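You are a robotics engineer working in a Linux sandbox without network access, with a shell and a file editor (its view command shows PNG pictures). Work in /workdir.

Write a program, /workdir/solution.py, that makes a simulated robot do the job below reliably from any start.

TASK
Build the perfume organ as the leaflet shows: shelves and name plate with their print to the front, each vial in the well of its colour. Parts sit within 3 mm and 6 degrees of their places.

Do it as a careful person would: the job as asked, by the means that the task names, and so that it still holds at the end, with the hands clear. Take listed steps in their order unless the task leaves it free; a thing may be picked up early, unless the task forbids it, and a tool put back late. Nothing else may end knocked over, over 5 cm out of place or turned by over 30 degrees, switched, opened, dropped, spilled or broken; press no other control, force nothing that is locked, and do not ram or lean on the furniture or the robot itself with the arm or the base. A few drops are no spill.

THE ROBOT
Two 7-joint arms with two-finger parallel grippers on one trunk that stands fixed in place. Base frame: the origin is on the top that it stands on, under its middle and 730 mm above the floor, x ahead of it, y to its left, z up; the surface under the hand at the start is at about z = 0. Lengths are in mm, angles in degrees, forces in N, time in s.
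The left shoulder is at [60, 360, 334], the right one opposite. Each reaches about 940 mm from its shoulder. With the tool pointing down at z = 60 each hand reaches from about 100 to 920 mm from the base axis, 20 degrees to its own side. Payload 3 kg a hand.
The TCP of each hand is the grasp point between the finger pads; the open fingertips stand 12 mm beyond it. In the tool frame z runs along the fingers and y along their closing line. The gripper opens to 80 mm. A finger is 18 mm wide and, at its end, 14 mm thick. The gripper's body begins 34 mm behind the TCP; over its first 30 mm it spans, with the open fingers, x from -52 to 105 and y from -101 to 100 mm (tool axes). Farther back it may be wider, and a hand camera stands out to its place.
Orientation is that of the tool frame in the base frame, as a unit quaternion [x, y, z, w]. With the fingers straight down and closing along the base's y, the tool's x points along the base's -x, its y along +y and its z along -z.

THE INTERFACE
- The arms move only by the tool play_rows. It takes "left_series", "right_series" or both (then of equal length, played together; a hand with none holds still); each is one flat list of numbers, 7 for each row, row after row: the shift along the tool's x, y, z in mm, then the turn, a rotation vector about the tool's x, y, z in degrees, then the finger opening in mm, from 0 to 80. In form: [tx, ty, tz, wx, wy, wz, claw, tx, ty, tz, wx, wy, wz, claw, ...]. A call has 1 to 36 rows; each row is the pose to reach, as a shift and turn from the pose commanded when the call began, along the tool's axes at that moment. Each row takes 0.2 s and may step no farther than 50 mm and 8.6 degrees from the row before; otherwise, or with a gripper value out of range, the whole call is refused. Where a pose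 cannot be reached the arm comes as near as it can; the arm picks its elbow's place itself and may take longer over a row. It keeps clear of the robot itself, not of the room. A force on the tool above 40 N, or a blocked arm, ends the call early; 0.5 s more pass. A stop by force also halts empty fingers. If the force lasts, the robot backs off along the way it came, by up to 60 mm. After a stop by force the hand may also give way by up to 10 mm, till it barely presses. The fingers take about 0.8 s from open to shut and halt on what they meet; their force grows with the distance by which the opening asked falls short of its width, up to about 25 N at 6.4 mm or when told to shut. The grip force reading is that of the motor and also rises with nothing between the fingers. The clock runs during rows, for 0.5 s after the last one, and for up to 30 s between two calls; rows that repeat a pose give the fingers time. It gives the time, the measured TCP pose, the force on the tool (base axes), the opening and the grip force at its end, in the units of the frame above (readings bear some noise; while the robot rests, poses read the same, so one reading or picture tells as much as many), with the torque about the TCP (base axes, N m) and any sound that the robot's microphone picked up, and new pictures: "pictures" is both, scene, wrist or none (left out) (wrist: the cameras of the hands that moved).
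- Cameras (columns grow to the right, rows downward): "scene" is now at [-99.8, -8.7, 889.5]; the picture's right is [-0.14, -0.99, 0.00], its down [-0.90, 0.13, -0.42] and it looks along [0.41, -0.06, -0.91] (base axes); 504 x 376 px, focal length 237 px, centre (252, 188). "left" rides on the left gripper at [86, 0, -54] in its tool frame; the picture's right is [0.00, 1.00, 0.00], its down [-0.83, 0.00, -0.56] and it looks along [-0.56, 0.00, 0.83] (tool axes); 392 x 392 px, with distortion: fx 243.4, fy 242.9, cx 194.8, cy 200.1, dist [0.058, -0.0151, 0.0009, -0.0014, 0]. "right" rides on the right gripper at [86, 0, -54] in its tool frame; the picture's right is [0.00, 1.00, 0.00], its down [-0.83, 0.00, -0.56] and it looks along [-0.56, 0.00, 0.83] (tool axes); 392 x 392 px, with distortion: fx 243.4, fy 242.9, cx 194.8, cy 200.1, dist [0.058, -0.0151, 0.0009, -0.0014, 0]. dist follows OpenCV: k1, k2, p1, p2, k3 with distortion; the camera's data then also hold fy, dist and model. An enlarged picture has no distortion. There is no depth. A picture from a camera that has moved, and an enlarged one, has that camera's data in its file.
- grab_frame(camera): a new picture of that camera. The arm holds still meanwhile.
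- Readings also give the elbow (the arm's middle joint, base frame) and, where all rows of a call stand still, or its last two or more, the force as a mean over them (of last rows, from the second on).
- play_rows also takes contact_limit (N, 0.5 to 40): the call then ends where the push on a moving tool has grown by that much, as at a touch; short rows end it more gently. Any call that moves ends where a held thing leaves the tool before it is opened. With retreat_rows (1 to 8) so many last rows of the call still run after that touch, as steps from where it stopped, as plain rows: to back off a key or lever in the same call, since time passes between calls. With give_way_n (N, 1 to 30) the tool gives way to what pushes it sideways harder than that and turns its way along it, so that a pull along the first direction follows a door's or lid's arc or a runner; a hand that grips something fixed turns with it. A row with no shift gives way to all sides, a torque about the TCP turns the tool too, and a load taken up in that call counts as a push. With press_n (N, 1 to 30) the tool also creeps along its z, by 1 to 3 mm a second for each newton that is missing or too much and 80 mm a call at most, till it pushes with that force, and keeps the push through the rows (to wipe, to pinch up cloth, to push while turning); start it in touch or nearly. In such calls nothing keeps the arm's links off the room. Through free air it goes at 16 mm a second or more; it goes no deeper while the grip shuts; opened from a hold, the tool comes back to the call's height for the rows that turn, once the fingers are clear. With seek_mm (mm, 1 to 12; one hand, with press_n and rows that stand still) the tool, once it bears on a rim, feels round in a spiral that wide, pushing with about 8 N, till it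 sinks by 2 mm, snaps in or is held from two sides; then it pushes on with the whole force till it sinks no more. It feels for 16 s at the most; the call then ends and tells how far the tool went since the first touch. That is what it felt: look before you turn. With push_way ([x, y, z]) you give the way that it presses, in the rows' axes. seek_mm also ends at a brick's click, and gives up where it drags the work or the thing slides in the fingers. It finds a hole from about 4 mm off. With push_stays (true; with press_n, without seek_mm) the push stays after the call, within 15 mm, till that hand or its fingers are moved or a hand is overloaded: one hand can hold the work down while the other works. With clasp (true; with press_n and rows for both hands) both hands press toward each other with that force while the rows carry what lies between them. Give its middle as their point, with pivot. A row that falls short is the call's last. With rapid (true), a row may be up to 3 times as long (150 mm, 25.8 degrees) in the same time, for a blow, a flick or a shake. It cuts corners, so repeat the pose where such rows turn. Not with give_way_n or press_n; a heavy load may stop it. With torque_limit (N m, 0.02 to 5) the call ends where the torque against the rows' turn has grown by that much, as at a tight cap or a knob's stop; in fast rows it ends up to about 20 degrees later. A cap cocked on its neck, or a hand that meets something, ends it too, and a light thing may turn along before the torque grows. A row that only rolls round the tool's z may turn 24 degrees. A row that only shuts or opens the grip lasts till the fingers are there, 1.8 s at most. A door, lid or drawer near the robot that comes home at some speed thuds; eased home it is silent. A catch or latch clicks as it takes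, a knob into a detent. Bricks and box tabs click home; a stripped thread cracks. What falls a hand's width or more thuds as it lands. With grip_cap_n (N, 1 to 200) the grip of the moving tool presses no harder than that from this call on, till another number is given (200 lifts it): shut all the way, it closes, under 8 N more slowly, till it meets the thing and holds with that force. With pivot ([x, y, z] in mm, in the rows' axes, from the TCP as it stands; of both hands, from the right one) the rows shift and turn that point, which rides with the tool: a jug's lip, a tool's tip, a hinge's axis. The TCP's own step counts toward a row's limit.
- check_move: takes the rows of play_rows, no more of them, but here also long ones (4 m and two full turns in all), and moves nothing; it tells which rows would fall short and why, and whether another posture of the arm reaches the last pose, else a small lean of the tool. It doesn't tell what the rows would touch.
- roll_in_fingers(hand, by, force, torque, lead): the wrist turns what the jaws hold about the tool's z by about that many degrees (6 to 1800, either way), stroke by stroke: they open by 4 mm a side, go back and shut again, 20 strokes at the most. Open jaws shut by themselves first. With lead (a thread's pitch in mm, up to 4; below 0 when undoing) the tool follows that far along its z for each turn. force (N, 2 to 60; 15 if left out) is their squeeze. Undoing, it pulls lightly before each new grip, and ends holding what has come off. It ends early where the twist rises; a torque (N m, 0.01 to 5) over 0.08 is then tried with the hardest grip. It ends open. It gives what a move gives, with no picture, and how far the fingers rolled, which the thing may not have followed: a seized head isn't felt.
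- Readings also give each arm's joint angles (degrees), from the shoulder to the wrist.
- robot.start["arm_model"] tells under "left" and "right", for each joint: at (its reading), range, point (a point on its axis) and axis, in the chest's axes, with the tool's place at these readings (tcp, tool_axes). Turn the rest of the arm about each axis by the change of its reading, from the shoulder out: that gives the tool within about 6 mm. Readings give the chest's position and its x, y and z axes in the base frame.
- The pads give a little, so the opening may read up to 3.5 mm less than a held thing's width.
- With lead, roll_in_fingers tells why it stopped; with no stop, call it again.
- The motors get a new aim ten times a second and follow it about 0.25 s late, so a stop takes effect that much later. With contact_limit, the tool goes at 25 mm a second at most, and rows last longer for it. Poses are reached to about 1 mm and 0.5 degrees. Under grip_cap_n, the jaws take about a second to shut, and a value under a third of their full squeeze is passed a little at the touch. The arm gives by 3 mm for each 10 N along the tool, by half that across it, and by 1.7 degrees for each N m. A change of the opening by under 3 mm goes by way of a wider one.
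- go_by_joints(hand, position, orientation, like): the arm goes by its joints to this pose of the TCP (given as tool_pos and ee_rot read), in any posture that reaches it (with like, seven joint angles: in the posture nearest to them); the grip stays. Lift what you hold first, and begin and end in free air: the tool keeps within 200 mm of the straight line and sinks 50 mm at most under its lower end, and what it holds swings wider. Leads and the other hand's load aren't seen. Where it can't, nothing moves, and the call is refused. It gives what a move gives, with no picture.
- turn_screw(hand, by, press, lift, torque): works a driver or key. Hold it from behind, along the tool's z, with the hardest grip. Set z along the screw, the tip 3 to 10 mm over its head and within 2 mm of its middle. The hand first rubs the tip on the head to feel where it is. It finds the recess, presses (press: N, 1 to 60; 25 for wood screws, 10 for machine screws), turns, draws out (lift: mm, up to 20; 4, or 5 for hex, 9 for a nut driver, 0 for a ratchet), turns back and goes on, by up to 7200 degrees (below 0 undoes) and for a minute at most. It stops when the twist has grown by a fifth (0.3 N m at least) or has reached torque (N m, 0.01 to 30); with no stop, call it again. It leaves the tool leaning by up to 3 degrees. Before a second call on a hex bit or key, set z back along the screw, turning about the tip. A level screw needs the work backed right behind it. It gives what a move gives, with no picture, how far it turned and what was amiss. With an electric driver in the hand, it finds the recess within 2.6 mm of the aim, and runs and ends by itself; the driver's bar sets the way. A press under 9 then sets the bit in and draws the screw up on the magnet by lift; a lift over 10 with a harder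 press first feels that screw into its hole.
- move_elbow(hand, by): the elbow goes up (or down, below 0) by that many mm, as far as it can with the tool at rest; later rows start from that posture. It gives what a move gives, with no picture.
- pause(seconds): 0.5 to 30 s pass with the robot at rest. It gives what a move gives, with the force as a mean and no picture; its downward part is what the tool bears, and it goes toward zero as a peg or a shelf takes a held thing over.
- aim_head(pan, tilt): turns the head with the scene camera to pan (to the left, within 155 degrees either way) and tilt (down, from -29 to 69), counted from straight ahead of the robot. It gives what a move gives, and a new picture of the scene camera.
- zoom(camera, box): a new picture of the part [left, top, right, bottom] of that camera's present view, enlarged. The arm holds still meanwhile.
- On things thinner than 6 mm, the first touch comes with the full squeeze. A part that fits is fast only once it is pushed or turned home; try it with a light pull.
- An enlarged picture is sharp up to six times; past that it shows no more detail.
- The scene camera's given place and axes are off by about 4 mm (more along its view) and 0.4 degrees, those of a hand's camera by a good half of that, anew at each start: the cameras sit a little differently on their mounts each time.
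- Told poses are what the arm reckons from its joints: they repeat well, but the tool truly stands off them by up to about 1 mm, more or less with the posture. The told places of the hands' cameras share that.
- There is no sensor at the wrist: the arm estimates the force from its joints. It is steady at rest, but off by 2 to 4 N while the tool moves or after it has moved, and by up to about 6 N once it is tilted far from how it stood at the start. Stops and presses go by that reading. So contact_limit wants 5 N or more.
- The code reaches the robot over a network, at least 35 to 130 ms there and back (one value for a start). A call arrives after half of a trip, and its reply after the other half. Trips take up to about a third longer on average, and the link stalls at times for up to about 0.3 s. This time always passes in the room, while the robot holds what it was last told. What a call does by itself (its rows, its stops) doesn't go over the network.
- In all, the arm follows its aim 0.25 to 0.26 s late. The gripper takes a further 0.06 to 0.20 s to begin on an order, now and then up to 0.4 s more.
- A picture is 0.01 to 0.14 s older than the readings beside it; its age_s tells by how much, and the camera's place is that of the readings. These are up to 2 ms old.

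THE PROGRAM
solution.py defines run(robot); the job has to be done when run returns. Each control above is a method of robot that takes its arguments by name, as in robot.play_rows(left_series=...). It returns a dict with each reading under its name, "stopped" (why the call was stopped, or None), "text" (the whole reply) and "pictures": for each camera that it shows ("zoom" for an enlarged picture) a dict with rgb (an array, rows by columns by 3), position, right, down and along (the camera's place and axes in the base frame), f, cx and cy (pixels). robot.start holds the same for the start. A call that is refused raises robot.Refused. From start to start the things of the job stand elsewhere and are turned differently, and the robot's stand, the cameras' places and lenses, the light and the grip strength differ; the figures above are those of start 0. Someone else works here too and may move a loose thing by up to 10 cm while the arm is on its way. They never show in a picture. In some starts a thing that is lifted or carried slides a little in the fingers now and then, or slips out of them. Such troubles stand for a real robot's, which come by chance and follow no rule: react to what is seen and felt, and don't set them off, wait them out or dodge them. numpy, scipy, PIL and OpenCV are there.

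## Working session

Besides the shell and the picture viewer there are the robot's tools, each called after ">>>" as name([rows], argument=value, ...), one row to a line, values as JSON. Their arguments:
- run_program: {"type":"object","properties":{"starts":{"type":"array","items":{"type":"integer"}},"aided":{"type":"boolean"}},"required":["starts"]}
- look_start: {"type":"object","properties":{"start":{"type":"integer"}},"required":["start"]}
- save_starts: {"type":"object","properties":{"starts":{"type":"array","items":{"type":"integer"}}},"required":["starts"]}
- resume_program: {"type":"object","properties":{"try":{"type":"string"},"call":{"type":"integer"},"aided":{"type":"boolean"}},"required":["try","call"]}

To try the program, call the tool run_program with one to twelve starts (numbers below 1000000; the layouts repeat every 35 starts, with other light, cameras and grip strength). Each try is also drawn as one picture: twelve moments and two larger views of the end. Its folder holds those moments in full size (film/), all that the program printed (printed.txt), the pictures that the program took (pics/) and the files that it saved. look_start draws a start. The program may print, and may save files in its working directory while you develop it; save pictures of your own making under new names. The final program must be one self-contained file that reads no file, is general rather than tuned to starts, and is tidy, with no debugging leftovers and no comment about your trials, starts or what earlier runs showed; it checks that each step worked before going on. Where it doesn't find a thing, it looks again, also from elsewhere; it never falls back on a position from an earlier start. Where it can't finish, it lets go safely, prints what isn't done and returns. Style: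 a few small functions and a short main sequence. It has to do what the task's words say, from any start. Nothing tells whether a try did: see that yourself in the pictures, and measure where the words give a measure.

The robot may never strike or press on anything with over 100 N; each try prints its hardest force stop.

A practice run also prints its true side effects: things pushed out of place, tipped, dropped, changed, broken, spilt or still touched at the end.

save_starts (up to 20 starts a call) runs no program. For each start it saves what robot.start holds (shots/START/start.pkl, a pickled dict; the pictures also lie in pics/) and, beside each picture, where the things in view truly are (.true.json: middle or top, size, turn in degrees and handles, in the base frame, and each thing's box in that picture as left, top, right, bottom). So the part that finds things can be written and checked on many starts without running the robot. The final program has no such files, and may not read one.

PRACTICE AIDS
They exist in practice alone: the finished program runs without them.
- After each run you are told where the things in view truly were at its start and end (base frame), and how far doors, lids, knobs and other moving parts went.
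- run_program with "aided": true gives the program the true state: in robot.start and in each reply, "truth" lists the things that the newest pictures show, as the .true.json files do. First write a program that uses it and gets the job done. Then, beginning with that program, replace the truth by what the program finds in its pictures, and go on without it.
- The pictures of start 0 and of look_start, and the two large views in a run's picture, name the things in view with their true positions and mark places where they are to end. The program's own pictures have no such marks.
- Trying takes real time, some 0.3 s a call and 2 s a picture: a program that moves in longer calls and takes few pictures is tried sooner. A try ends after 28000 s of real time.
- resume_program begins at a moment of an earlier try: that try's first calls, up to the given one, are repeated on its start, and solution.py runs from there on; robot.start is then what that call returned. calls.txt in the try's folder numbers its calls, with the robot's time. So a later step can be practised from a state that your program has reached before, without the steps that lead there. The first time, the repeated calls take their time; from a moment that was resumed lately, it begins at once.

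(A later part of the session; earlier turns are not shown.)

```bash
cd /workdir; cat src/f_parts.py; sed -n 1,260p src/g_bench.py
```

```text
# ---------------------------------------------------------------- the parts, their places and how to hold them

@dataclass(eq=False)
class Grip:
    pose: np.ndarray  # of the tool, in the part's frame
    width: float
    opening: float
    cost: float = 0.0
    corner: np.ndarray = None  # of the part, that enters a slot first; x points out of the part
    righting: float = 0.0  # the share of a part's tilt that the closing fingers take away
    homing: bool = True  # whether it serves to put the part in its place, or only to move it to a bare spot

    def stance(self, pose):
        """The part's pose once the fingers have closed on it."""
        roll = np.degrees(np.arctan2(pose[2, 1], pose[2, 2]))
        return pose @ shift(z=SHELF_TOP / 2) @ turn(x=-roll * self.righting) @ shift(z=-SHELF_TOP / 2)

    def upon(self, pose):
        return self.stance(pose) @ self.pose


@dataclass(eq=False)
class Part:
    name: str
    shape: Shape
    place: np.ndarray  # in the base's frame
    grips: list = ()
    rests_on: tuple = ()
    depth: float = 0.0  # how far it sinks into or onto what it rests on before it is let go
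    entry: tuple = (0, 0, 0, 0, 0, 0)  # where it is let go, seen from its place
    slant: tuple = (0, 0)  # of its way down, which keeps it off its neighbours and its place in sight
    rests: tuple = (shift(z=8),)  # how it may lie about
    roll: float = 1.5  # how far it may then be tipped about its x
    repeats: tuple = ()  # shifts along its x by which its outline may be mistaken; colours alone then tell its front
    pose: np.ndarray = None
    done: bool = False
    attempts: tuple = ()  # the arms and grips that have failed to get it
    placed_with: tuple = None  # the arm and the grip, for as long as it is taken to be in its place

    @property
    def solid(self):
        return self.shape, self.pose

    @property
    def corners(self):
        return carry(self.pose, self.shape.corners)

    @property
    def seat(self):
        """Its place, as the things that it rests on stand now."""
        seats = [under.pose @ inv(under.place) @ self.place for under in self.rests_on]
        if len(seats) == 1:
            return seats[0]
        a, b = (carry(seat, np.array([x, 0, 0])) for seat, x in zip(seats, (-SIDE_X, SIDE_X)))
        return shift(*(a + b) / 2) @ turn(z=np.degrees(np.arctan2(*(b - a)[1::-1])))

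    @property
    def goal(self):
        return self.seat @ step(self.entry)

    def above(self, height):
        return shift(z=height) @ self.goal @ shift(*np.multiply(self.slant, height - self.depth - 3))

    @property
    def seated(self):
        miss = between(*(pose @ shift(*self.shape.middle) for pose in (self.seat, self.pose)))
        return norm(miss[:3]) < 3 and norm(miss[3:6 if len(self.shape.boxes) else 5]) < 6


@dataclass(eq=False)
class Load:
    part: Part
    grip: Grip
    tries: int = 0

    @property
    def hold(self):
        """The part's pose in the tool's frame."""
        return inv(self.grip.pose)


def base_grips():
    """The open fingertips just short of one of its edges, to push it; the hand upright or leaning over it."""
    return [Grip(turn(z=edge) @ shift(half + off, aside, height) @ turn(y=-lean) @ downward(yaw), 80, 80, lean / 15)
            for edge, half in ((0, 115), (90, 92), (180, 115), (270, 92)) for aside in (0, -30, 30, -60, 60)
            for off, height, lean in ((14, 19, 0), (10, 22, 23)) for yaw in (0, 180)]


def side_grips():
    """By the faces of its top step; or aslant across that step, to stand it up when it has fallen over."""
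    return [Grip(shift(0, 33, STEP_Z[0] - 7) @ downward(yaw) @ turn(y=lean), 8, 24, cost + abs(lean) / 8,
                 shift(y=66) @ turn(z=90))
            for yaw, cost in ((90, 0), (-90, 2)) for lean in (0, -20, 20)] \
        + [Grip(shift(x, STEP_Y[0], STEP_Z[0] - 5) @ downward(yaw) @ turn(y=-45), 44, 54, 12, homing=False)
           for x, yaw in ((12.7, 0), (-12.7, 180))]


def shelf_grips():
    """With a finger in each of two wells; or across the shelf, which then hides its place from the camera."""
    return [Grip(shift(x, 0, SHELF_TOP + 3) @ downward(yaw), 27.4, 41.5, cost)
            for x in (-28, 28) for yaw, cost in ((-90, 0), (90, 2))] \
        + [Grip(shift(x, 0, SHELF_TOP + 2) @ downward(yaw) @ turn(y=lean), 42, 54, 6 + abs(lean) / 8 + abs(x) / 15,
                righting=0.6, homing=False)
           for x in (0, -45, 45, -85, 85) for yaw in (0, 180) for lean in (0, -20, 20, -40, 40)]


def vial_grips():
    """By its cap; the last grip is aslant, to stand it up when it has fallen over."""
    return [Grip(shift(z=VIAL_TOP - 5) @ downward(yaw) @ turn(y=lean), 21, 34, abs(lean) / 5 + abs(aside) ** 0.5)
            for lean in (0, 25) for aside in (0, -20, 20, -55, 55, 90) for yaw in (aside - 90, aside + 90)] \
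        + [Grip(shift(0, -3.2, VIAL_TOP - 1) @ downward(-90) @ turn(y=-45), 21, 40, 12, homing=False)]


def plate_grips():
    """By one end, with the hand leaning out past the vials."""
    return [Grip(end @ shift(-4, 0, PLATE_TOP + 2) @ downward(180) @ turn(y=34), 6, 16, 0, end)
            for end in (turn(z=yaw) @ shift(x=70) for yaw in (0, 180))]


def make_kit():
    """The parts in the leaflet's order. The name plate is let go half in and tipped forward, and slides home."""
    base = Part("base", base_shape(), np.eye(4), base_grips(), rests=(np.eye(4),), done=True)
    sides = [Part(f"{name} side", side_shape(), shift(x, SIDE_Y, SLOT_FLOOR), side_grips(), (base,), 10,
                  slant=(-np.sign(x) / 2, 0), rests=(shift(z=4), shift(z=10) @ turn(y=90), shift(z=10) @ turn(y=-90)))
             for name, x in (("left", -SIDE_X), ("right", SIDE_X))]
    shelves = [Part(f"{colour} shelf", shelf_shape(colour), shift(0, SIDE_Y + y, SLOT_FLOOR + z), shelf_grips(), sides, PEG,
                    slant=(0, -0.35), roll=10, repeats=WELL_X[::2])
               for colour, y, z in zip(LEAFLET, STEP_Y, STEP_Z)]
    vials = [Part(f"{colour} vial", vial_shape(colour), shelf.place @ shift(x, 0, WELL_FLOOR), vial_grips(), (shelf,), 10,
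                  rests=(shift(z=8), shift(z=20) @ turn(x=-90)))
             for shelf, colours in zip(shelves, LEAFLET.values()) for colour, x in zip(colours, WELL_X)]
    plate = Part("name plate", plate_shape(), shift(0, PLATE_Y, PLATE_FLOOR), plate_grips(), (base,), 4,
                 entry=(0, 0.2, 5, 12, 0, 0), rests=(shift(z=4),))
    return [base, *sides, *shelves, *vials, plate]


def joined(parts):
    """One solid of parts that sit at their places."""
    shapes = [(part.shape, part.place[:3, 3]) for part in parts]
    return Shape(np.vstack([s.boxes + at[:, None] for s, at in shapes]),
                 np.vstack([s.rods + [x, y, 0, z, z] for s, (x, y, z) in shapes]),
                 [s.edges + np.pad(at, (0, 3)) for s, at in shapes], [s.spots + np.pad(at, (0, 6)) for s, at in shapes])


def level(pose):
    return shift(*pose[:3, 3]) @ turn(z=heading(pose))


# ---------------------------------------------------------------- getting about

LIFT, HOVER = 30, 70
DETOURS = np.r_[[[[0, 0], [0, 0]], [[90, 0], [0, 0]], [[120, 0], [90, 0]]],
                np.random.default_rng(0).uniform(-1, 1, (20, 2, 2)) * [[130], [60]]]
TABLE = Shape(boxes=[(-100, 740, -500, 480, -50, 0)]), np.eye(4)
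FIXTURES = [(Shape(boxes=[(735, 800, -900, 900, 0, 900)]), np.eye(4)),  # the wall
            (Shape(boxes=[(0, 200, -260, 260, -100, 260)]), shift(x=528) @ turn(y=29)),  # the leaflet
            (Shape(boxes=[(-150, 72, -30, 30, 80, 125)], rods=[(-10, 0, 55, 0, 400)]
                   + [(60, y, 95, 0, 420) for y in (-360, 360)]), np.eye(4))]  # the robot's mast and shoulders


class Room:
    """Where the parts are, and the arms' ways between them. One arm works while the other waits aside."""

    def __init__(self, robot):
        self.parts = make_kit()
        self.base = self.parts[0]
        self.arms = [Arm(robot, name) for name in ("left", "right")]
        self.busy = None

    @property
    def holder(self):
        return next((arm for arm in self.arms if arm.load), None)

    @property
    def built(self):
        return [part for part in self.parts if part.done]

    def solids(self, *but):
        return [p.solid for p in self.parts if p.pose is not None and p not in but]

    def is_clear(self, arm, poses, load, fixtures, gap=12):
        """Whether the hand and its load stay that far off everything else at all these poses."""
        others = self.solids(load and load.part) + fixtures + [TABLE]
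        moving = [(hand_shape(arm.opening), np.eye(4))] + ([(load.part.shape, load.hold)] if load else [])
        return all(clearance(shape, tool @ hold, others, gap) >= gap for tool in poses for shape, hold in moving)

    def way_to(self, arm, goal, load=None, lead=(), tail=(), detours=DETOURS[:1]):
        """The lowest clear way up, over and down to the goal, between a lead and a tail; None if there is none.
        A detour tells how far it slants on the way up and on the way down."""
        start = [arm.aim, *lead][-1]
        for detour in detours:
            refusals = 0
            for height in min(start[2, 3], goal[2, 3]) + np.arange(0, 251, 25):
                a, b = (shift(*slant, max(0, height - p[2, 3])) @ p for p, slant in zip((start, goal), detour))
                up, down = straight(start, a), straight(b, goal)
                for laps in (0, -1, 1) if refusals < 3 and self.is_clear(arm, [a], load, []) else ():
                    cruise = arm.chain.arc(a, b, laps)
                    way = [*lead, *up, *cruise, *down, goal, *tail]
                    if arm.chain.ease_along(way, arm.joints) < 2 - 2 * detour[1].any():
                        continue
                    slants = (straight(start, a, 8) + straight(b, goal, 8)) if detour.any() else []
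                    if not (self.is_clear(arm, cruise, load, FIXTURES) and self.is_clear(arm, slants, load, FIXTURES, 2)):
                        break
                    if arm.reaches(way):
                        return way
                    refusals += 1
        return None

    def travel(self, arm, goal):
        way = self.way_to(arm, goal, arm.load, detours=DETOURS)
        if not way:
            raise Trouble(f"the {arm.name} arm finds no way")
        arm.follow(way)

    def call_up(self, arm):
        if self.busy and arm is not self.busy:
            self.travel(self.busy, self.busy.rest)
        self.busy = arm

    def rate(self, part, pose, options=None):
        """Those options (arm, grip) that suit the part at that pose, and how well."""
        others, rated, gaps = self.solids(part) + FIXTURES + [TABLE], {}, {}
        for arm, grip in itertools.product(self.arms, part.grips) if options is None else options:
            tool = grip.upon(pose)
            if grip not in gaps:
                gaps[grip] = clearance(hand_shape(grip.opening), tool, others, 8)
            crowding = max([280, 230] - norm((carry(tool, np.array([WRIST, LENS])) - arm.shoulder * [1, -1, 1])[:, :2]))
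            if gaps[grip] > 1.5 and crowding < 85 and (ease := arm.chain.ease_at(tool)) > 4:
                strain = max(crowding, 0) / 6 + max(norm((carry(tool, WRIST) - arm.shoulder)[:2]) - 720, 0) / 12
                rated[arm, grip] = min(ease, 16) + gaps[grip] - grip.cost - strain + 3 * (arm is self.busy)
        return rated

    def choose(self, part, here, target):
        """The best of the options rated here that also takes the part to the target, or None. Those that fail
        are marked down."""
        there = self.rate(part, target, here)
        for arm, grip in sorted(there, key=lambda option: -min(here[option], there[option]))[:4]:
            self.call_up(arm)
            lead, tool = [], grip.upon(part.pose)
            if not arm.load:
                arm.opening = grip.opening
                lead = self.way_to(arm, tool @ shift(z=-45), tail=[tool, shift(z=LIFT) @ tool])
            if lead is not None and self.way_to(arm, shift(z=HOVER) @ target @ grip.pose, Load(part, grip), lead,
                                                [target @ grip.pose], DETOURS[:3]):
                return arm, grip
            here[arm, grip] -= 15 if lead is not None else 100
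        return None


# ---------------------------------------------------------------- looking

TILES = [rectangle(x, y, 0, 160, 250) for x in (180, 480) for y in (-250, 250)]


class Lookout(Room):
    def __init__(self, robot):
        super().__init__(robot)
        self.head = Camera(robot, "scene", robot.aim_head(pan=0, tilt=63)["pictures"]["scene"])
        self.plan = None

    def move_organ(self, pose):
        """Takes note that the base is at that pose, with all that has been put on it."""
        self.base.pose = level(pose)
        for part in self.parts:
            if part.placed_with:
                part.pose = self.base.pose @ part.place

    def look_down(self):
        self.call_up(None)
        self.plan = Plan([self.head.enlarge(self.head.whole.pose, tile, 0) for tile in TILES])
        return self.plan

    def plans(self):
        """The table as the head sees it and then, if the hands are empty, as each of them does from its side."""
        yield self.look_down()
        for arm in () if self.holder else self.arms:
            self.call_up(arm)
            self.travel(arm, shift(430, arm.shoulder[1], 330) @ downward(90 * np.sign(arm.shoulder[1])))
            yield Plan([arm.look(tile) for tile in TILES])

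    def survey(self):
        """Looks for the organ and the loose parts, from elsewhere too while one of them is in doubt."""
        loose = [] if self.holder else [part for part in self.parts[1:] if part.pose is None or not part.placed_with]
        merits, found = dict.fromkeys(sorted(loose, key=lambda p: -len(p.rests_on) - len(p.shape.rods)), 0), False
        for plan in self.plans():
            found = found or self.find_organ(plan)
            for part in list(merits):
                doubt = spread((3, 3, 1.5), (part.roll, part.roll / 3 + 1, 2))
                merit, pose = plan.locate(part.shape, part.rests, doubt, self.solids(*merits) + FIXTURES, part.pose)
                if merit > merits[part]:
                    merits[part], part.pose = merit, pose
                    part.placed_with = part.placed_with if part.placed_with and part.seated else None
                if merit > SURE:
                    del merits[part]
            if found and not merits:
                break
        if self.base.pose is None:
            raise Trouble("the base is not to be seen")

    def find_organ(self, plan):
        """Finds the base with what is built on it; of these parts, the topmost are in doubt unless they show."""
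        built = self.built
        merit, pose = plan.locate(joined(built), self.base.rests, spread((3, 3, 1), (0.3, 0.3, 1.5)), FIXTURES, self.base.pose)
        if not merit:
            return False
        self.move_organ(pose)
        for part in () if self.holder else built[1:]:
            if not any(part in other.rests_on for other in built):
                part.done = plan.judge(part.shape, part.pose, spread(3, 1), self.solids(part))[0] > 0
        return True

    def face_labels(self):
        """The vials come packed with their labels facing the same way as the sides."""
        for part in self.parts:
            if "vial" in part.name and part.pose is not None and self.parts[1].pose is not None:
                part.pose = part.pose @ turn(z=heading(self.parts[1].pose) - heading(part.pose))

    def refit(self, part, views, doubt, arm, guess=None):
        return fit(part.shape, part.pose if guess is None else guess, views, doubt, self.solids(part) + [arm.solid])

    def inspect(self, arm, part, tool, guesses):
        """The pose of the part, which is near one of the guesses (the likeliest first), as seen from two places above the tool's pose."""
        self.call_up(arm)
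        views = []
        for post in [shift(z=85) @ tool @ shift(x, y) for x, y in ((0, -35), (0, 35), (0, 0), (35, 0))] + [tool @ shift(z=-45)]:
            if len(views) < 2 and (way := self.way_to(arm, post)):
                arm.follow(way)
                views.append(arm.look(part.corners))
        views = views or [arm.look(part.corners)]
        fits = [self.refit(part, views, spread(5, (part.roll / 2 + 1, 2, 3)), arm, guess) for guess in guesses]
        pose, share = fits[np.argmax([share - 0.1 * (k > 0) for k, (_, share) in enumerate(fits)])]
        if share < 0.45:
            part.pose = part.pose if part is self.base else None
            raise Trouble(f"the {part.name} is not where it was")
        twins = [pose @ turn(z=180)] if part.repeats else []
        return max([pose, *twins], key=lambda p: hue_match(part.shape, p, views, self.solids(part)))

    def sight_seat(self, arm, part, doubt):
        """Looks at the organ, and closely at what the part is to rest on."""
        unders, built = part.rests_on, self.built
        view = arm.look(np.vstack([under.corners for under in unders]))
        pose, share = fit(joined(built), self.base.pose, [view], spread((doubt, doubt, 1), (0.25, 0.25, doubt / 3)),
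                          self.solids(*built) + [arm.solid])
        if share < 0.45:
            raise Trouble("the organ is not where it was")
        self.move_organ(pose)
        for under in unders:
            if under is not self.base:
                under.pose, _ = self.refit(under, [view], spread(0.7, (0.3, 0.3, 0.4)), arm)

    def sight_load(self, arm):
        """Looks how the load lies in the hand. That it has slid along the fingers, or even turned between them,
        is believed only where it fits clearly better."""
        part, grip, axes = arm.load.part, arm.load.grip, np.kron(np.eye(2), arm.load.hold[:3, :3])
        view = arm.look(part.corners)
        doubts = spread(0.4, 0.3), spread((0.5, 0.3, 5), (0.3, 0.7, 0.3)), spread((4, 0.3, 5), (0.3, 5, 0.3))
        fits = [self.refit(part, [view], axes.T @ doubt @ axes, arm, arm.pose @ arm.load.hold) for doubt in doubts]
        part.pose, share = fits[np.argmax(np.subtract([share for _, share in fits], (0, 0.03, 0.2)))]
        if share > 0.45:
            arm.load.grip = replace(grip, pose=inv(part.pose) @ arm.pose)
        return share > 0.45


# ---------------------------------------------------------------- building

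class Bench(Lookout):
    def get_ready(self):
        for arm in self.arms:
            self.travel(arm, arm.rest)
            arm.calibrate()
        self.survey()
        self.face_labels()

    def free_slide(self, wanted):
        """The greater part of that shift that the base can make over bare table."""
        rim = carry(self.base.pose, loop(rectangle(0, 0, 0, 118, 95), 8.0)[:, :3])
        for share in np.linspace(20 / norm(wanted), 1, 30):
            points = rim + share * wanted
            if not self.plan.bare(points[self.base.shape.distance(carry(inv(self.base.pose), points)) > 12]):
                break
        return share * wanted

    def make_room(self):
        """Pushes the base to where the hands have room on all its sides."""
        base, pose = self.base, self.base.pose
        wanted = 340 - 40 * pose[1, 0] - pose[0, 3]
        if abs(wanted) < 45 or self.holder:
            return
        self.look_down()
        slide = max((self.free_slide(wanted * np.array([1, slope, 0])) for slope in (0, -0.15, 0.15)), key=lambda s: abs(s[0]))
        behind = {grip: aside for grip in base.grips for at in [(pose @ grip.pose - pose)[:3, 3]]
                  if at @ slide < 0 and (aside := abs(np.cross(at, unit(slide))[2])) < 75}
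        rated = self.rate(base, pose, itertools.product(self.arms, behind))
        for stroke, widest in ((slide, 45), (min(45, norm(slide)) * unit(slide), 75)) if norm(slide) > 30 else ():
            options = {(arm, grip): rating - behind[grip] / 5 for (arm, grip), rating in rated.items() if behind[grip] < widest}
            if choice := self.choose(base, options, shift(*stroke) @ pose):
                self.push(*choice, stroke)
                self.survey()
                return self.make_room() if norm((base.pose - pose)[:3, 3]) > 20 else None

    def push(self, arm, grip, slide):
        self.move_organ(self.inspect(arm, self.base, self.base.pose @ grip.pose, [self.base.pose]))
        self.travel(arm, self.base.pose @ grip.pose @ shift(z=-45))
        if not arm.glide(self.base.pose @ grip.pose, 3, contact_limit=7):
            arm.glide(shift(*slide + [0, 0, 2]) @ arm.aim, 5, contact_limit=25)
            arm.glide(shift(*-3 * unit(slide)) @ arm.aim @ shift(z=-20), 4)
```

```bash
cd /workdir; sed -n 261,700p src/g_bench.py
```

```text
    def bare_spots(self, part):
        """Poses in which the part can stand on the bare table, or with its middle on a bare tray; the central ones first."""
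        half = np.ptp(part.shape.corners, axis=0)[:2] / 2 + 7
        grounds = {z: np.array([[x, y, 0] for x in np.arange(-a, a, 4) for y in np.arange(-b, b, 4)])
                   for z, (a, b) in ((0, half), (TRAY_TOP, np.minimum(half, 60)))}
        for x, y in sorted(itertools.product(range(150, 520, 24), range(-400, 401, 50)), key=lambda p: np.hypot(p[0] - 350, p[1])):
            for z, yaw in itertools.product(grounds, range(0, 360, 45)):
                pose = shift(x, y, z) @ turn(z=yaw)
                if self.plan.bare(carry(pose, grounds[z]), z) and clearance(part.shape, pose, self.solids(part) + FIXTURES) > 18:
                    yield pose

    def halts(self, part, here):
        """Bare spots to which an option rated here can take the part and from which another takes it home."""
        home, rated = self.rate(part, part.goal, [o for o in itertools.product(self.arms, part.grips) if o[1].homing]), []
        first, second = (sorted(options, key=options.get)[-6:] for options in (here, home))
        for spot in self.bare_spots(part) if first and second else ():
            if sum(worth > 9 for worth, _ in rated) < 12 and (onward := self.rate(part, spot, second)) and (there := self.rate(part, spot, first)):
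                rated.append((min(max(min(onward[o], home[o]) for o in onward), max(there.values()) + 10), spot))
        return [spot for _, spot in sorted(rated, key=lambda r: -round(r[0] / 2))[:12]]

    def route(self, part):
        """An arm and a grip for the part, and the spot where it changes grips if that one cannot bring it home."""
        holder, failed = self.holder, [arm for arm, _ in part.attempts]
        here = {(holder, holder.load.grip): 0} if holder else self.rate(part, part.pose)
        here = {o: rating - 8 * part.attempts.count(o) for o, rating in here.items() if failed.count(o[0]) < 2} or here
        direct = {o: rating for o, rating in here.items() if o[1].homing and not (holder and holder.load.tries > 1)}
        if choice := self.choose(part, direct, part.goal):
            return *choice, None
        self.look_down()
        for spot in self.halts(part, here):
            if choice := self.choose(part, here, spot):
                return *choice, spot
        raise Trouble(f"no hand can bring the {part.name} to its place")

    def pick(self, arm, part, grip):
        self.travel(arm, grip.upon(part.pose) @ shift(z=-45))
        pose, share = self.refit(part, [arm.look(part.corners)], spread((1, 1, 0.3), 0.3), arm)
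        if share < 0.45:
            raise Trouble(f"the {part.name} is not where it was")
        part.pose = pose
        tool = grip.upon(part.pose)
        why = arm.glide(tool @ shift(z=-14), 10) or arm.glide(tool, 2.5, contact_limit=7)
        if why and norm((arm.pose - tool)[:3, 3]) > 3:
            raise Trouble(why)
        arm.grip(0.0)
        if abs(arm.gap - grip.width) > 3.8:
            arm.grip(grip.opening)
            raise Trouble(f"the fingers missed the {part.name}")
        part.attempts = ()
        arm.load = Load(part, replace(grip, pose=inv(grip.stance(part.pose)) @ arm.pose, righting=0))
        arm.follow(straight(arm.aim, shift(z=LIFT) @ arm.aim, 5) + [shift(z=LIFT) @ arm.aim])
        if not arm.holds:
            raise Trouble(f"the {part.name} has slipped")

    def fetch(self, part):
        """Gets the part into a hand, after a close look. Returns that arm and the spot where it changes grips."""
        for _ in range(3):
            arm, grip, spot = self.route(part)
            if arm.load:
                return arm, spot
            part.attempts += ((arm, grip),)
            guess = part.pose
            part.pose = self.inspect(arm, part, grip.upon(guess), [guess @ shift(x) for x in (0, *part.repeats)])
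            here = self.rate(part, part.pose, [(arm, grip)])
            if norm(between(guess, part.pose)) < 25 and self.choose(part, here, part.goal if spot is None else spot):
                self.pick(arm, part, grip)
                return arm, spot
        raise Trouble(f"the {part.name} cannot be got into a good grip")

    def release(self, arm):
        load, arm.load = arm.load, None
        arm.grip(load.grip.opening)
        arm.glide(arm.aim @ shift(z=-30), 6)

    def set_down(self, arm, spot):
        self.travel(arm, shift(z=HOVER) @ spot @ arm.load.grip.pose)
        self.sight_load(arm)
        arm.follow(straight(arm.aim, shift(z=20) @ spot @ arm.load.grip.pose, 10, 3))
        arm.glide(shift(z=-6) @ spot @ arm.load.grip.pose, 2, contact_limit=5)
        self.release(arm)

    def sink(self, arm, tool, above):
        """Lowers the hand to the tool's pose; where its load meets a rim, it tries a little to the side."""
        for k in range(10):
            aside = shift(*0.5 * np.sqrt(k) * np.array([np.cos(2.4 * k), np.sin(2.4 * k)]))
            if why := arm.glide(shift(z=above) @ aside @ tool, 3, contact_limit=10):
                raise Trouble(why)
            arm.glide(shift(z=-1.5) @ aside @ tool, 1.0, contact_limit=5)
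            if not arm.holds:
                raise Trouble(f"the {arm.load.part.name} has slipped")
            if (arm.pose - tool)[2, 3] < above / 5:
                return aside
        raise Trouble(f"the {arm.load.part.name} does not go in")

    def line_up(self, arm):
        """Brings the load to just above its place, looking at both on the way."""
        load, part = arm.load, arm.load.part
        self.travel(arm, part.above(HOVER) @ load.grip.pose)
        for doubt in (4, 1):
            self.sight_seat(arm, part, doubt)
            if not self.sight_load(arm) or clearance(hand_shape(arm.gap), part.goal @ load.grip.pose, self.solids(part)) < -0.5:
                raise Trouble(f"the {part.name} lies badly in the hand")
            if doubt > 1:
                arm.follow(straight(arm.aim, part.above(part.depth + 14) @ load.grip.pose, 5, 2), contact_limit=10)

    def put(self, arm):
        arm.load.tries += 1
        self.line_up(arm)
        part, grip = arm.load.part, arm.load.grip
        if grip.corner is None:
            self.sink(arm, part.goal @ grip.pose, part.depth + 3)
        else:
            def corner_at(x, z, tilt):
                return shift(z=z) @ part.goal @ grip.corner @ shift(x) @ turn(y=tilt) @ inv(grip.corner) @ grip.pose
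            aside = self.sink(arm, corner_at(-2.5, part.depth - 4, 3), 7)
            arm.glide(aside @ corner_at(0.8, part.depth - 4, 3), 1.5)
            arm.glide(aside @ corner_at(0.8, part.depth - 4, 0), 1.5)
            arm.glide(aside @ corner_at(0.3, -1.5, 0), 1.0, contact_limit=5)
        part.placed_with = arm, grip
        self.release(arm)

    def bring(self, part):
        """Takes the part to its place, by way of a bare spot if need be."""
        for _ in range(3):
            arm, spot = self.fetch(part)
            if spot is None:
                return self.put(arm)
            self.set_down(arm, spot)
        raise Trouble(f"the {part.name} cannot be got into a good grip")

    def verify(self, part):
        """Looks whether the part sits in its place; before it is taken for loose, the organ is looked at again."""
        arm, grip = part.placed_with
        part.pose = self.inspect(arm, part, part.goal @ grip.pose, [part.seat, shift(z=part.depth) @ part.goal])
        if not part.seated:
            part.placed_with = None
            self.sight_seat(arm, part, 4)
        if not part.seated:
            raise Trouble(f"the {part.name} does not sit right")
        part.done, part.placed_with = True, (arm, grip)

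    def install(self, part):
        """Sees to it that the part sits in its place. Tells whether it had to be moved."""
        if part.pose is None:
            raise Trouble(f"the {part.name} is not to be seen")
        if moved := not part.placed_with:
            self.make_room()
            self.bring(part)
        self.verify(part)
        return moved

    def take_stock(self):
        """Feels whether the load is still in the hand, and looks where everything is."""
        if arm := self.holder:
            arm.grip(0.0)
            if arm.gap < 2:
                arm.load.part.pose, arm.load = None, None
        self.survey()

    def build(self):
        """Looks over the table and installs what is missing. Tells whether there was nothing left to move."""
        self.take_stock() if self.plan else self.get_ready()
        return not any([self.install(part) for part in self.parts if not part.done])

    def clear_away(self):
        """Sets down what a hand still holds, and takes the hands out of the way."""
        if arm := self.holder:
            part, here = arm.load.part, {(arm, arm.load.grip): 0}
            spot = next((spot for spot in self.bare_spots(part) if self.choose(part, here, spot)), None)
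            if spot is not None:
                self.set_down(arm, spot)
        self.call_up(None)


def attempt(robot, work):
    """What the work returns; None, with a word on why, if it went wrong."""
    try:
        return work()
    except (Trouble, robot.Refused) as why:
        print(why)
        return None


def run(robot):
    bench, progress = Bench(robot), []
    while not attempt(robot, bench.build):
        progress.append(len(bench.built))
        if progress.count(progress[-1]) > 5 or len(progress) > 30:
            break
    attempt(robot, bench.clear_away)
    print("not done:", [part.name for part in bench.parts if not part.done])
```

```bash
cd /workdir; ls runs | tr '\n' ' '; echo; ls runs/036* | head -20; grep -il "slip\|left the tool\|leaves the tool" runs/*/*/printed.txt runs/*/printed.txt 2>/dev/null; cat dev/t45.py; cat dev/m_drop.py; cat dev/fake.py
```

```text
002_start1 003_start0 004_start0 005_start0 006_start0 007_start0 008_start0 009_start0 010_start10 010_start12 010_start14 010_start15 010_start19 010_start3 010_start4 010_start5 010_start6 010_start8 011_start3 011_start4 012_start0 013_start0 014_start0 015_start0 016_start0 017_start0 018_start0 018_start1 019_start0 020_start0 021_start15 021_start6 022_start10 022_start6 023_start10 024_start10 024_start6 025_start6 026_start10 027_start10 027_start5 027_start6 027_start8 028_start5 029_start5 030_start5 031_start5 031_start6 032_start5 032_start6 033_start11 033_start12 033_start15 033_start16 033_start5 033_start7 034_start10 034_start11 034_start14 034_start15 034_start5 034_start7 035_start7 036_start0 036_start10 036_start11 036_start14 036_start15 036_start17 036_start18 036_start19 036_start4 036_start5 036_start6 036_start8 
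runs/036_start0:
calls.txt
film
film.png
fit001.jpg
fit001.pkl
fit002.jpg
fit002.pkl
fit003.jpg
fit003.pkl
fit004.jpg
fit004.pkl
fit005.jpg
fit005.pkl
fit006.jpg
fit006.pkl
fit007.jpg
fit007.pkl
fit008.jpg
fit008.pkl
runs/022_start10/printed.txt
runs/024_start6/printed.txt
runs/036_start10/printed.txt
runs/036_start11/printed.txt
runs/036_start18/printed.txt
runs/036_start6/printed.txt
# planner check with toppled parts
from syn import *
import fake
for seed in range(int(sys.argv[1]),int(sys.argv[2])):
  r=np.random.default_rng(seed)
  for name in ('left side','orange vial'):
    b,p=syn(seed,name,340)
    while 1:
        rest=p.rests[r.integers(1,len(p.rests))]
        p.pose=shift(r.uniform(200,480),r.uniform(-300,100),-6)@turn(z=r.uniform(0,360))@rest
        if any(sh.distance(carry(inv(po),p.pose[:3,3][None]*[1,1,0]+[0,0,1]))[0]<30 for sh,po in b.plan.trays[:2]): p.pose=shift(z=12)@p.pose
        if clearance(p.shape,p.pose,b.solids(p))>2: break
    t=time.time()
    try: arm,g,spot=b.route(p); res=(arm.name,p.grips.index(g),brief(spot)[:4])
    except Trouble as e: res='FAIL'
    print(seed,name,p.pose[:3,3].round(),'top toward %.0f'%np.degrees(np.arctan2(p.pose[1,2],p.pose[0,2])),res,'%.0fs'%(time.time()-t),flush=True)
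    if res=='FAIL':
        gs=p.grips; p.grips=[g for g in gs if not g.homing]; why(b,p,p.pose)
STARTS={622.7: 0, 507.9: 1, 613.9: 2, 601.5: 3, 561.9: 4, 588.1: 5, 639.1: 6, 557.9: 7, 587.2: 8, 548.5: 9, 510.3: 10, 520.9: 11, 654.8: 12, 512.6: 13, 546.9: 14, 654.4: 15, 521.0: 16, 673.5: 17, 493.2: 18, 530.7: 19}
SAB=dict(n=0,seen=set())
_travel=Room.travel
def travel(self,arm,goal):
    if 'kind' not in SAB:
        s=STARTS.get(arm.robot.start['left_tool_pos'][0],0); SAB.update(kind=KINDS.get(s,'shelf'),rng=np.random.default_rng(s+SEED))
    if arm.load and SAB['kind'] in arm.load.part.name and arm.load.part.name not in SAB['seen'] and len(SAB['seen'])<3:
        way=self.way_to(arm,goal,arm.load,detours=DETOURS)
        if way and len(way)>6:
            SAB['seen'].add(arm.load.part.name); k=int(SAB['rng'].integers(1,len(way)-1)); name=arm.load.part.name
            arm.follow(way[:k]); log('NOTE DROP',name,brief(arm.load.part.pose))
            arm.play(way[k:k+2],arm.gap+5); arm.play([arm.aim]*2); arm.play([arm.aim]*2,0.0)
            raise Trouble('dropped '+name)
    return _travel(self,arm,goal)
Room.travel=travel
_install=Bench.install
class Enough(BaseException): pass
def install(self,part):
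    if part.name=={'side':'cream shelf','shelf':'yellow vial','vial':'pink vial'}[SAB['kind']]: raise Enough
    return _install(self,part)
Bench.install=install
_run2=run
def run(robot):
    try: _run2(robot)
    except Enough: print('enough')
KINDS={1:'side',2:'side',3:'side',9:'side',13:'shelf',18:'shelf',12:'shelf',16:'shelf',0:'vial',4:'vial',19:'vial',15:'vial'}; SEED=0
from lib import *
class Fake:
    def __init__(s,start): s.start=start
    def check_move(s,**k): return dict(text='every row is in reach')
    def aim_head(s,**k): return s.start
start=pickle.load(open('/workdir/shots/0/start.pkl','rb'))
def follow(arm,way,**k):
    for p in way: arm.joints,_=arm.chain.solve(p,arm.joints,6)
    arm.aim=arm.pose=way[-1]
Arm.follow=follow
def play(arm,poses,opening=None,**k):
    if 'contact_limit' in k and k['contact_limit']==25: b.base.pose=shift(*(poses[-1]-arm.aim)[:3,3]*.95)@b.base.pose; out.append(f'push')
    if poses: follow(arm,poses)
Arm.play=play
import os
def bench(s):
    global b
    b=Bench(Fake(start))
    for a in b.arms: b.travel(a,a.rest)
    V=[View(p) for p in pickle.load(open(f'/workdir/runs/010_start{s}/S.pkl','rb'))['survey']]; b.plan=Plan(V)
    for p,q in zip(b.parts,pickle.load(open(f'/workdir/dev/cache_{s}.pkl','rb'))): p.pose=q
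    return b
def from_run(run,k,which='after'):
    global b
    b=Bench(Fake(start))
    for a in b.arms: b.travel(a,a.rest)
    d=pickle.load(open(f'/workdir/runs/{run}/plan{k}.pkl','rb')); b.plan=Plan([asview(v) for v in d['views']])
    for p in b.parts: p.pose,p.done,_=d[which][p.name]
    b.by={p.name:p for p in b.parts}
    return b
def verbose():
    _w=Room.way_to
    def w(self,arm,goal,load=None,lead=(),tail=(),detours=DETOURS[:1]):
        t=time.time(); r=_w(self,arm,goal,load,lead,tail,detours); start=[arm.aim,*lead][-1]
        print(' ok' if r else ' fail',arm.name,load and load.part.grips.index(load.grip),brief(start)[:4],brief(goal)[:4],'%.1fs'%(time.time()-t),r and (len(r),round(arm.chain.ease_along(r,arm.joints))))
        if r is None:
            for h in (0,100,200):
                a,bb=(shift(z=max(0,h+min(start[2,3],goal[2,3])-q[2,3]))@q for q in (start,goal))
                for laps in (0,-1,1):
                    c=arm.chain.arc(a,bb,laps); e=[round(arm.chain.ease_along(x,arm.joints)) for x in ([*lead,*straight(start,a),*c],[*lead,*straight(start,a),*c,*straight(bb,goal),*tail])]
                    if e[0]>0: print('   ',h,laps,e,self.is_clear(arm,[a],load,[]),''.join(str(int(self.is_clear(arm,[q],load,FIXTURES))) for q in c))
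        return r
    Room.way_to=w
def options(b,p):
    here=b.rate(p,p.pose); home=b.rate(p,p.goal)
    print('here',[(a.name[0],p.grips.index(g),round(v)) for (a,g),v in here.items()]); print('home',[(a.name[0],p.grips.index(g),round(v)) for (a,g),v in home.items()])
```

```bash
cd /workdir; grep -i "slip\|left the tool\|leaves the tool\|no longer\|lost" runs/*/printed.txt | cut -c1-220; echo; grep -h "" runs/0[23]*/printed.txt | cut -c1-100 | sed 's/[0-9.]\+/N/g' | sort | uniq -c | sort -rn | head -40; cat dev/syn.py dev/log.py
```

```text
runs/022_start10/printed.txt:stopped in row 3 (left hand): the held thing left the tool; the commanded pose is now the measured one
runs/024_start6/printed.txt:the cream shelf has slipped
runs/024_start6/printed.txt:the rose shelf has slipped
runs/036_start10/printed.txt:stopped in row 8 (right hand): the held thing left the tool; the commanded pose is now the measured one
runs/036_start11/printed.txt:stopped in row 7 (right hand): the held thing left the tool; the commanded pose is now the measured one
runs/036_start18/printed.txt:stopped in row 17 (left hand): the held thing left the tool; the commanded pose is now the measured one
runs/036_start6/printed.txt:the teal shelf has slipped

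     18 no hand can bring the name plate to its place
     15   File "solutionNpy", line N, in run
     13 not done: []
     12 no hand can bring the teal shelf to its place
      9 the purple vial is not to be seen
      9 the left arm finds no way
      9 stopped in row N (right hand): the force on the tool changed by as much as was asked; the commanded 
      8 Traceback (most recent call last):
      8   File "<frozen runpy>", line N, in _run_module_as_main
      8   File "<frozen runpy>", line N, in _run_code
      8     got = runpyNrun_path("solutionNpy")["run"](Robot())
      7     try: _run(Spy(robot))
      7          ~~~~^^^^^^^^^^^^
      6 the pink vial does not go in
      6 no hand can bring the cream shelf to its place
      6 KeyError: 'left_tool_pos'
      6   File "solutionNpy", line N, in read
      6   File "solutionNpy", line N, in look
      6   File "solutionNpy", line N, in get_ready
      6   File "solutionNpy", line N, in calibrate
      6   File "solutionNpy", line N, in build
      6   File "solutionNpy", line N, in attempt
      6     ~~~~~~~~~~~~~^^
      6     ~~~~~~~~~^^^^^^^
      6     while not attempt(robot, benchNbuild):
      6     views = [selfNlook(carry(selfNpose, corners * N)) for corners in npNsplit(padsNcorners, N)]
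      6     selfNtake_stock() if selfNplan else selfNget_ready()
      6     selfNread(reply)
      6     selfNpose = shift(*reply[selfNname + "_tool_pos"])
      6     return work()
      6     armNcalibrate()
      6              ~~~~~~~~~^^^^^^^^^^^^^^^^^^^^^^^^^^^^^^^^^
      6               ~~~~~~~^^^^^^^^^^^^^^^^^^^^
      6                        ~~~~~^^^^^^^^^^^^^^^^^^^^^^^^^
      6                                         ~~~~~~~~~~~~~~^^
      5 not done: ['name plate']
      5 [N, -N, N] [N, N, N] None
      4 the rose shelf does not go in
      4 the right side is not where it was
from fake import *
import json,fake
def layout(s):
    t=json.load(open(glob.glob(f'/workdir/shots/{s}/**/*scene*.true.json',recursive=True)[0])); return t if isinstance(t,list) else t.get('things',t)
class Geo:
    def __init__(s,trays): s.trays=trays
    def bare(s,p,z=0):
        if z:
            ok=np.zeros(len(p),bool)
            for sh,po in s.trays[:1]: ok|=sh.distance(carry(inv(po),p*[1,1,0]+[0,0,6]))<-3
            for sh,po in s.trays[2:]: ok&=sh.distance(carry(inv(po),p*[1,1,0]+[0,0,15]))>3
            return (ok&(p[:,0]<470)&~((abs(p[:,1])>420)&(p[:,0]<330))).mean()>.99
        ok=(p[:,0]>40)&(p[:,0]<np.where(abs(p[:,1])<260,535,640))&(abs(p[:,1])<470)&~((abs(p[:,1])>420)&(p[:,0]<330))
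        for sh,po in s.trays: ok&=sh.distance(carry(inv(po),p*[1,1,0]+[0,0,1]))>3
        return ok.mean()>.96
def reaches(arm,poses):
    o=arm.shoulder*[1,-1,1]
    for p in poses:
        w,l=carry(p,np.array([WRIST,LENS]))
        if norm((w-o)[:2])<222 or norm((l-o)[:2])<170: return False
    return True
Arm.reaches=reaches
def look_down(b): b.call_up(None); b.plan=Geo(b.plan.trays[:2]+[q.solid for q in b.parts if q is b.base or 'shelf' in q.name])
Lookout.look_down=look_down
def make(seed):
    r=np.random.default_rng(seed)
    while 1:
        L,R=layout(r.integers(20)),layout(r.integers(20)); P={}
        for t in L:
            if 'shelf' in t['name']: P[NAMES[t['name'].split()[0]]+' shelf']=true_pose(t)
            if 'plate' in t['name']: P['name plate']=true_pose(t)
        sides=[true_pose(t) for t in R if 'side' in t['name']]
        for t in R:
            if 'vial' in t['name']: P[t['name'].split()[0]+' vial']=true_pose(t)
        if len(sides)<2 or len(P)<13: continue
        P['left side'],P['right side']=sides
        trays=[(Shape([(-128,128,-138,138,0,12)]),level(P['name plate'])@shift(y=-107,z=-4)),(Shape([(-128,128,-128,128,0,12)]),level(P['white vial'])@shift(45,0,-9))]
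        P['base']=shift(r.uniform(200,430),r.uniform(-45,30))@turn(z=90*r.integers(4)+r.uniform(-22,22))
        sol=trays+[(KIT[n].shape,p) for n,p in P.items() if n!='base']+FIXTURES
        if clearance(KIT['base'].shape,P['base'],sol)>10: return P,trays
def syn(seed,upto,base=None):
    P,trays=make(seed); b=fake.b=Bench(Fake(start)); fake.out=[]
    for a in b.arms: b.travel(a,a.rest)
    for p in b.parts: p.pose=P[p.name]
    if base: b.base.pose[0,3]=base
    b.by={p.name:p for p in b.parts}
    for p in b.parts[1:]:
        if p.name==upto: break
        p.pose=p.seat; p.done=True
    b.plan=Geo(trays+[p.solid for p in b.parts if p is b.base or 'shelf' in p.name]); return b,b.by[upto]
def why(b,p,pose):
    others=b.solids(p)+FIXTURES+[TABLE]
    for i,g in enumerate(p.grips):
        tool=g.upon(pose); gap=clearance(hand_shape(g.opening),tool,others,8)
        print(' %d g%.0f'%(i,gap),*([] if gap<1.5 else ['%s e%.0f c%.0f'%(a.name[0],a.chain.ease_at(tool),max([280, 230] - norm((carry(tool, np.array([WRIST, LENS])) - a.shoulder * [1, -1, 1])[:, :2]))) for a in b.arms]),end=';')
    print()
import pickle,time,builtins,traceback,os
np.set_printoptions(suppress=True,precision=2,linewidth=200)
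LOG=open('log.txt','w'); CLOCK=[0,0]
T0=time.time()
def log(*a): builtins.print('%4.0f'%(time.time()-T0),'%4.0f #%d'%tuple(CLOCK),*a,file=LOG,flush=True)
def print(*a): log('PRINT',*a); builtins.print(*a)
def brief(p): return None if p is None else np.r_[p[:3,3],heading(p),np.degrees(np.arccos(np.clip(abs(p[2,2]),0,1)))].round(1)
def draw(view,items,solids,k=1.5):
    im=cv2.resize(np.clip(view.rgb,0,255).astype(np.uint8),None,fx=k,fy=k,interpolation=cv2.INTER_CUBIC)
    for shape,pose in items:
        s=Scan(shape,pose,view,[x for x in solids if x[1] is not pose],0)
        if len(s.at):
            o,c=s.nearest_edges()
            for p,oo,cc in zip(s.at,o,c):
                cv2.circle(im,tuple(np.rint((p*k-.5)*4).astype(int)),4 if k>1 else 2,(0,255,0) if abs(oo)<1.3 and cc>.3 else (255,0,0),-1,cv2.LINE_AA,2)
    return im
NF=[0,0]
def state(b): return {p.name:(p.pose,p.done,p.placed_with and (p.placed_with[0].name,p.placed_with[1].__dict__)) for p in b.parts}
_refit=Lookout.refit
def refit(self,part,views,doubt,arm,guess=None):
    g=part.pose if guess is None else guess; r=_refit(self,part,views,doubt,arm,guess); NF[0]+=1
    solids=self.solids(part)+[(hand_shape(arm.gap),arm.pose)]
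    if views:
        im=np.hstack([draw(v,[(part.shape,r[0])],solids) for v in views]); cv2.putText(im,'%d %s %.2f'%(NF[0],part.name,r[1]),(4,18),0,.6,(255,255,0),2)
        cv2.imwrite('fit%03d.jpg'%NF[0],im[...,::-1])
    pickle.dump(dict(name=part.name,guess=g,views=[dict(v.__dict__,rgb=v.rgb.astype(np.uint8)) for v in views],doubt=doubt,others=[(p.name,p.pose) for p in self.parts if p is not part and p.pose is not None],hand=(arm.gap,arm.pose),result=r),open('fit%03d.pkl'%NF[0],'wb'))
    log('  fit',NF[0],part.name,'%.2f'%r[1],'d',between(g,r[0]),'at',brief(r[0]))
    return r
Lookout.refit=refit
_fit=fit
def fit(shape,guess,views,doubt,solids=()):
    r=_fit(shape,guess,views,doubt,solids)
    import sys
    if sys._getframe(1).f_code.co_name=='sight_seat':
        NF[0]+=1; im=draw(views[0],[(shape,r[0])],solids); cv2.putText(im,'%d organ %.2f'%(NF[0],r[1]),(4,18),0,.6,(255,255,0),2); cv2.imwrite('fit%03d.jpg'%NF[0],im[...,::-1])
        b=sys._getframe(1).f_locals['self']; arm=sys._getframe(1).f_locals['arm']
        pickle.dump(dict(name='organ',built=[p.name for p in b.built],guess=guess,views=[dict(v.__dict__,rgb=v.rgb.astype(np.uint8)) for v in views],doubt=doubt,others=[(p.name,p.pose) for p in b.parts if not p.done and p.pose is not None],hand=(arm.gap,arm.pose),result=r),open('fit%03d.pkl'%NF[0],'wb'))
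        log('  fit',NF[0],'organ','%.2f'%r[1],'d',between(guess,r[0]),'at',brief(r[0]))
    return r
_Plan=Plan.__init__
PL=[]
def _pi(self,views): self.raw=[dict(v.__dict__,rgb=v.rgb.astype(np.uint8)) for v in views]; _Plan(self,views); PL.append(self)
Plan.__init__=_pi
_survey=Lookout.survey
def survey(self):
    before=state(self); NF[1]+=1; PL.clear(); log('survey',NF[1])
    try: _survey(self)
    finally:
        for k,plan in enumerate(PL):
            n='plan%d%s'%(NF[1],'_lr'[k].strip('_'))
            pickle.dump(dict(views=plan.raw,before=before,after=state(self)),open(n+'.pkl','wb'))
            cv2.imwrite(n+'.jpg',draw(plan,self.solids(),self.solids(),1)[...,::-1])
        if PL:
            if len(PL)>1: log('  NOTE hand plans',len(PL)-1)
            for p in self.parts:
                if p.pose is None or before[p.name][0] is None or norm(between(p.pose,before[p.name][0]))>2 or p.done!=before[p.name][1]: log('  NOTE' if NF[1]>1 or p.pose is None else '  seen',p.name,brief(p.pose),p.done)
Lookout.survey=survey
class Spy:
    def __init__(s,r): s._r=r; s.start=r.start; s.Refused=r.Refused
    def __getattr__(s,n):
        f=getattr(s._r,n)
        def call(**k):
            d=f(**k); CLOCK[0]=d.get('clock',CLOCK[0]); CLOCK[1]+=1
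            if n=='check_move' and 'every row' not in d['text']: log('  check:',d['text'][:200].replace('\n',' | '))
            if n in('play_rows','go_by_joints'):
                h=k.get('hand') or ('left' if 'left_series' in k else 'right')
                extra=[l for l in d['text'].split('\n') if not l.startswith(('left_','right_','chest','head','clock','left joints','right joints')) and 'stops so far' not in l[:40]]
                s.last=('   ',h[0],len(k.get(h+'_series',[]))//7,{a:b for a,b in k.items() if 'series' not in a} or '',d[h+'_tool_pos'],'gap',d[h+'_finger_gap'],'F',d[h+'_ft_force'],' | '.join(extra).replace('the force on the tool changed by as much as was asked; the commanded pose now lies on the row\'s line, as far along as the tool got','touch')[:330])
            return d
        return call
for _n in('pick','put','install','route','set_down','clear_away'):
    def _w(f,n):
        def g(self,*a,**k):
            log(n,*[x.name for x in a if hasattr(x,'name')])
            if n=='install': pickle.dump(dict(parts=state(self),busy=self.busy and self.busy.name,arms=[(x.mount,x.opening) for x in self.arms]),open('state%d.pkl'%CLOCK[1],'wb'))
            r=f(self,*a,**k)
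            if n=='route': log('  ->',r[0].name,between(np.eye(4),r[1].pose@turn(x=180)),'' if r[2] is None else ('NOTE spot',brief(r[2])))
            if n=='install': log('  sits',between(a[0].seat,a[0].pose))
            return r
        return g
    if hasattr(Bench,_n): setattr(Bench,_n,_w(getattr(Bench,_n),_n))
_play=Arm.play
def play(self,poses,*a,**k):
    r=_play(self,poses,*a,**k); log(*self.robot.last,'err',(self.pose-poses[-1])[:3,3].round(1),r and 'contact_limit' not in k and 'WHY '+r or '',len(poses)>7 and 'contact_limit' not in k and np.degrees(self.joints).round().astype(int).tolist() or ''); return r
Arm.play=play
_run=run
def run(robot):
    try: _run(Spy(robot))
    except Exception: log('TROUBLE',traceback.format_exc()); raise
```

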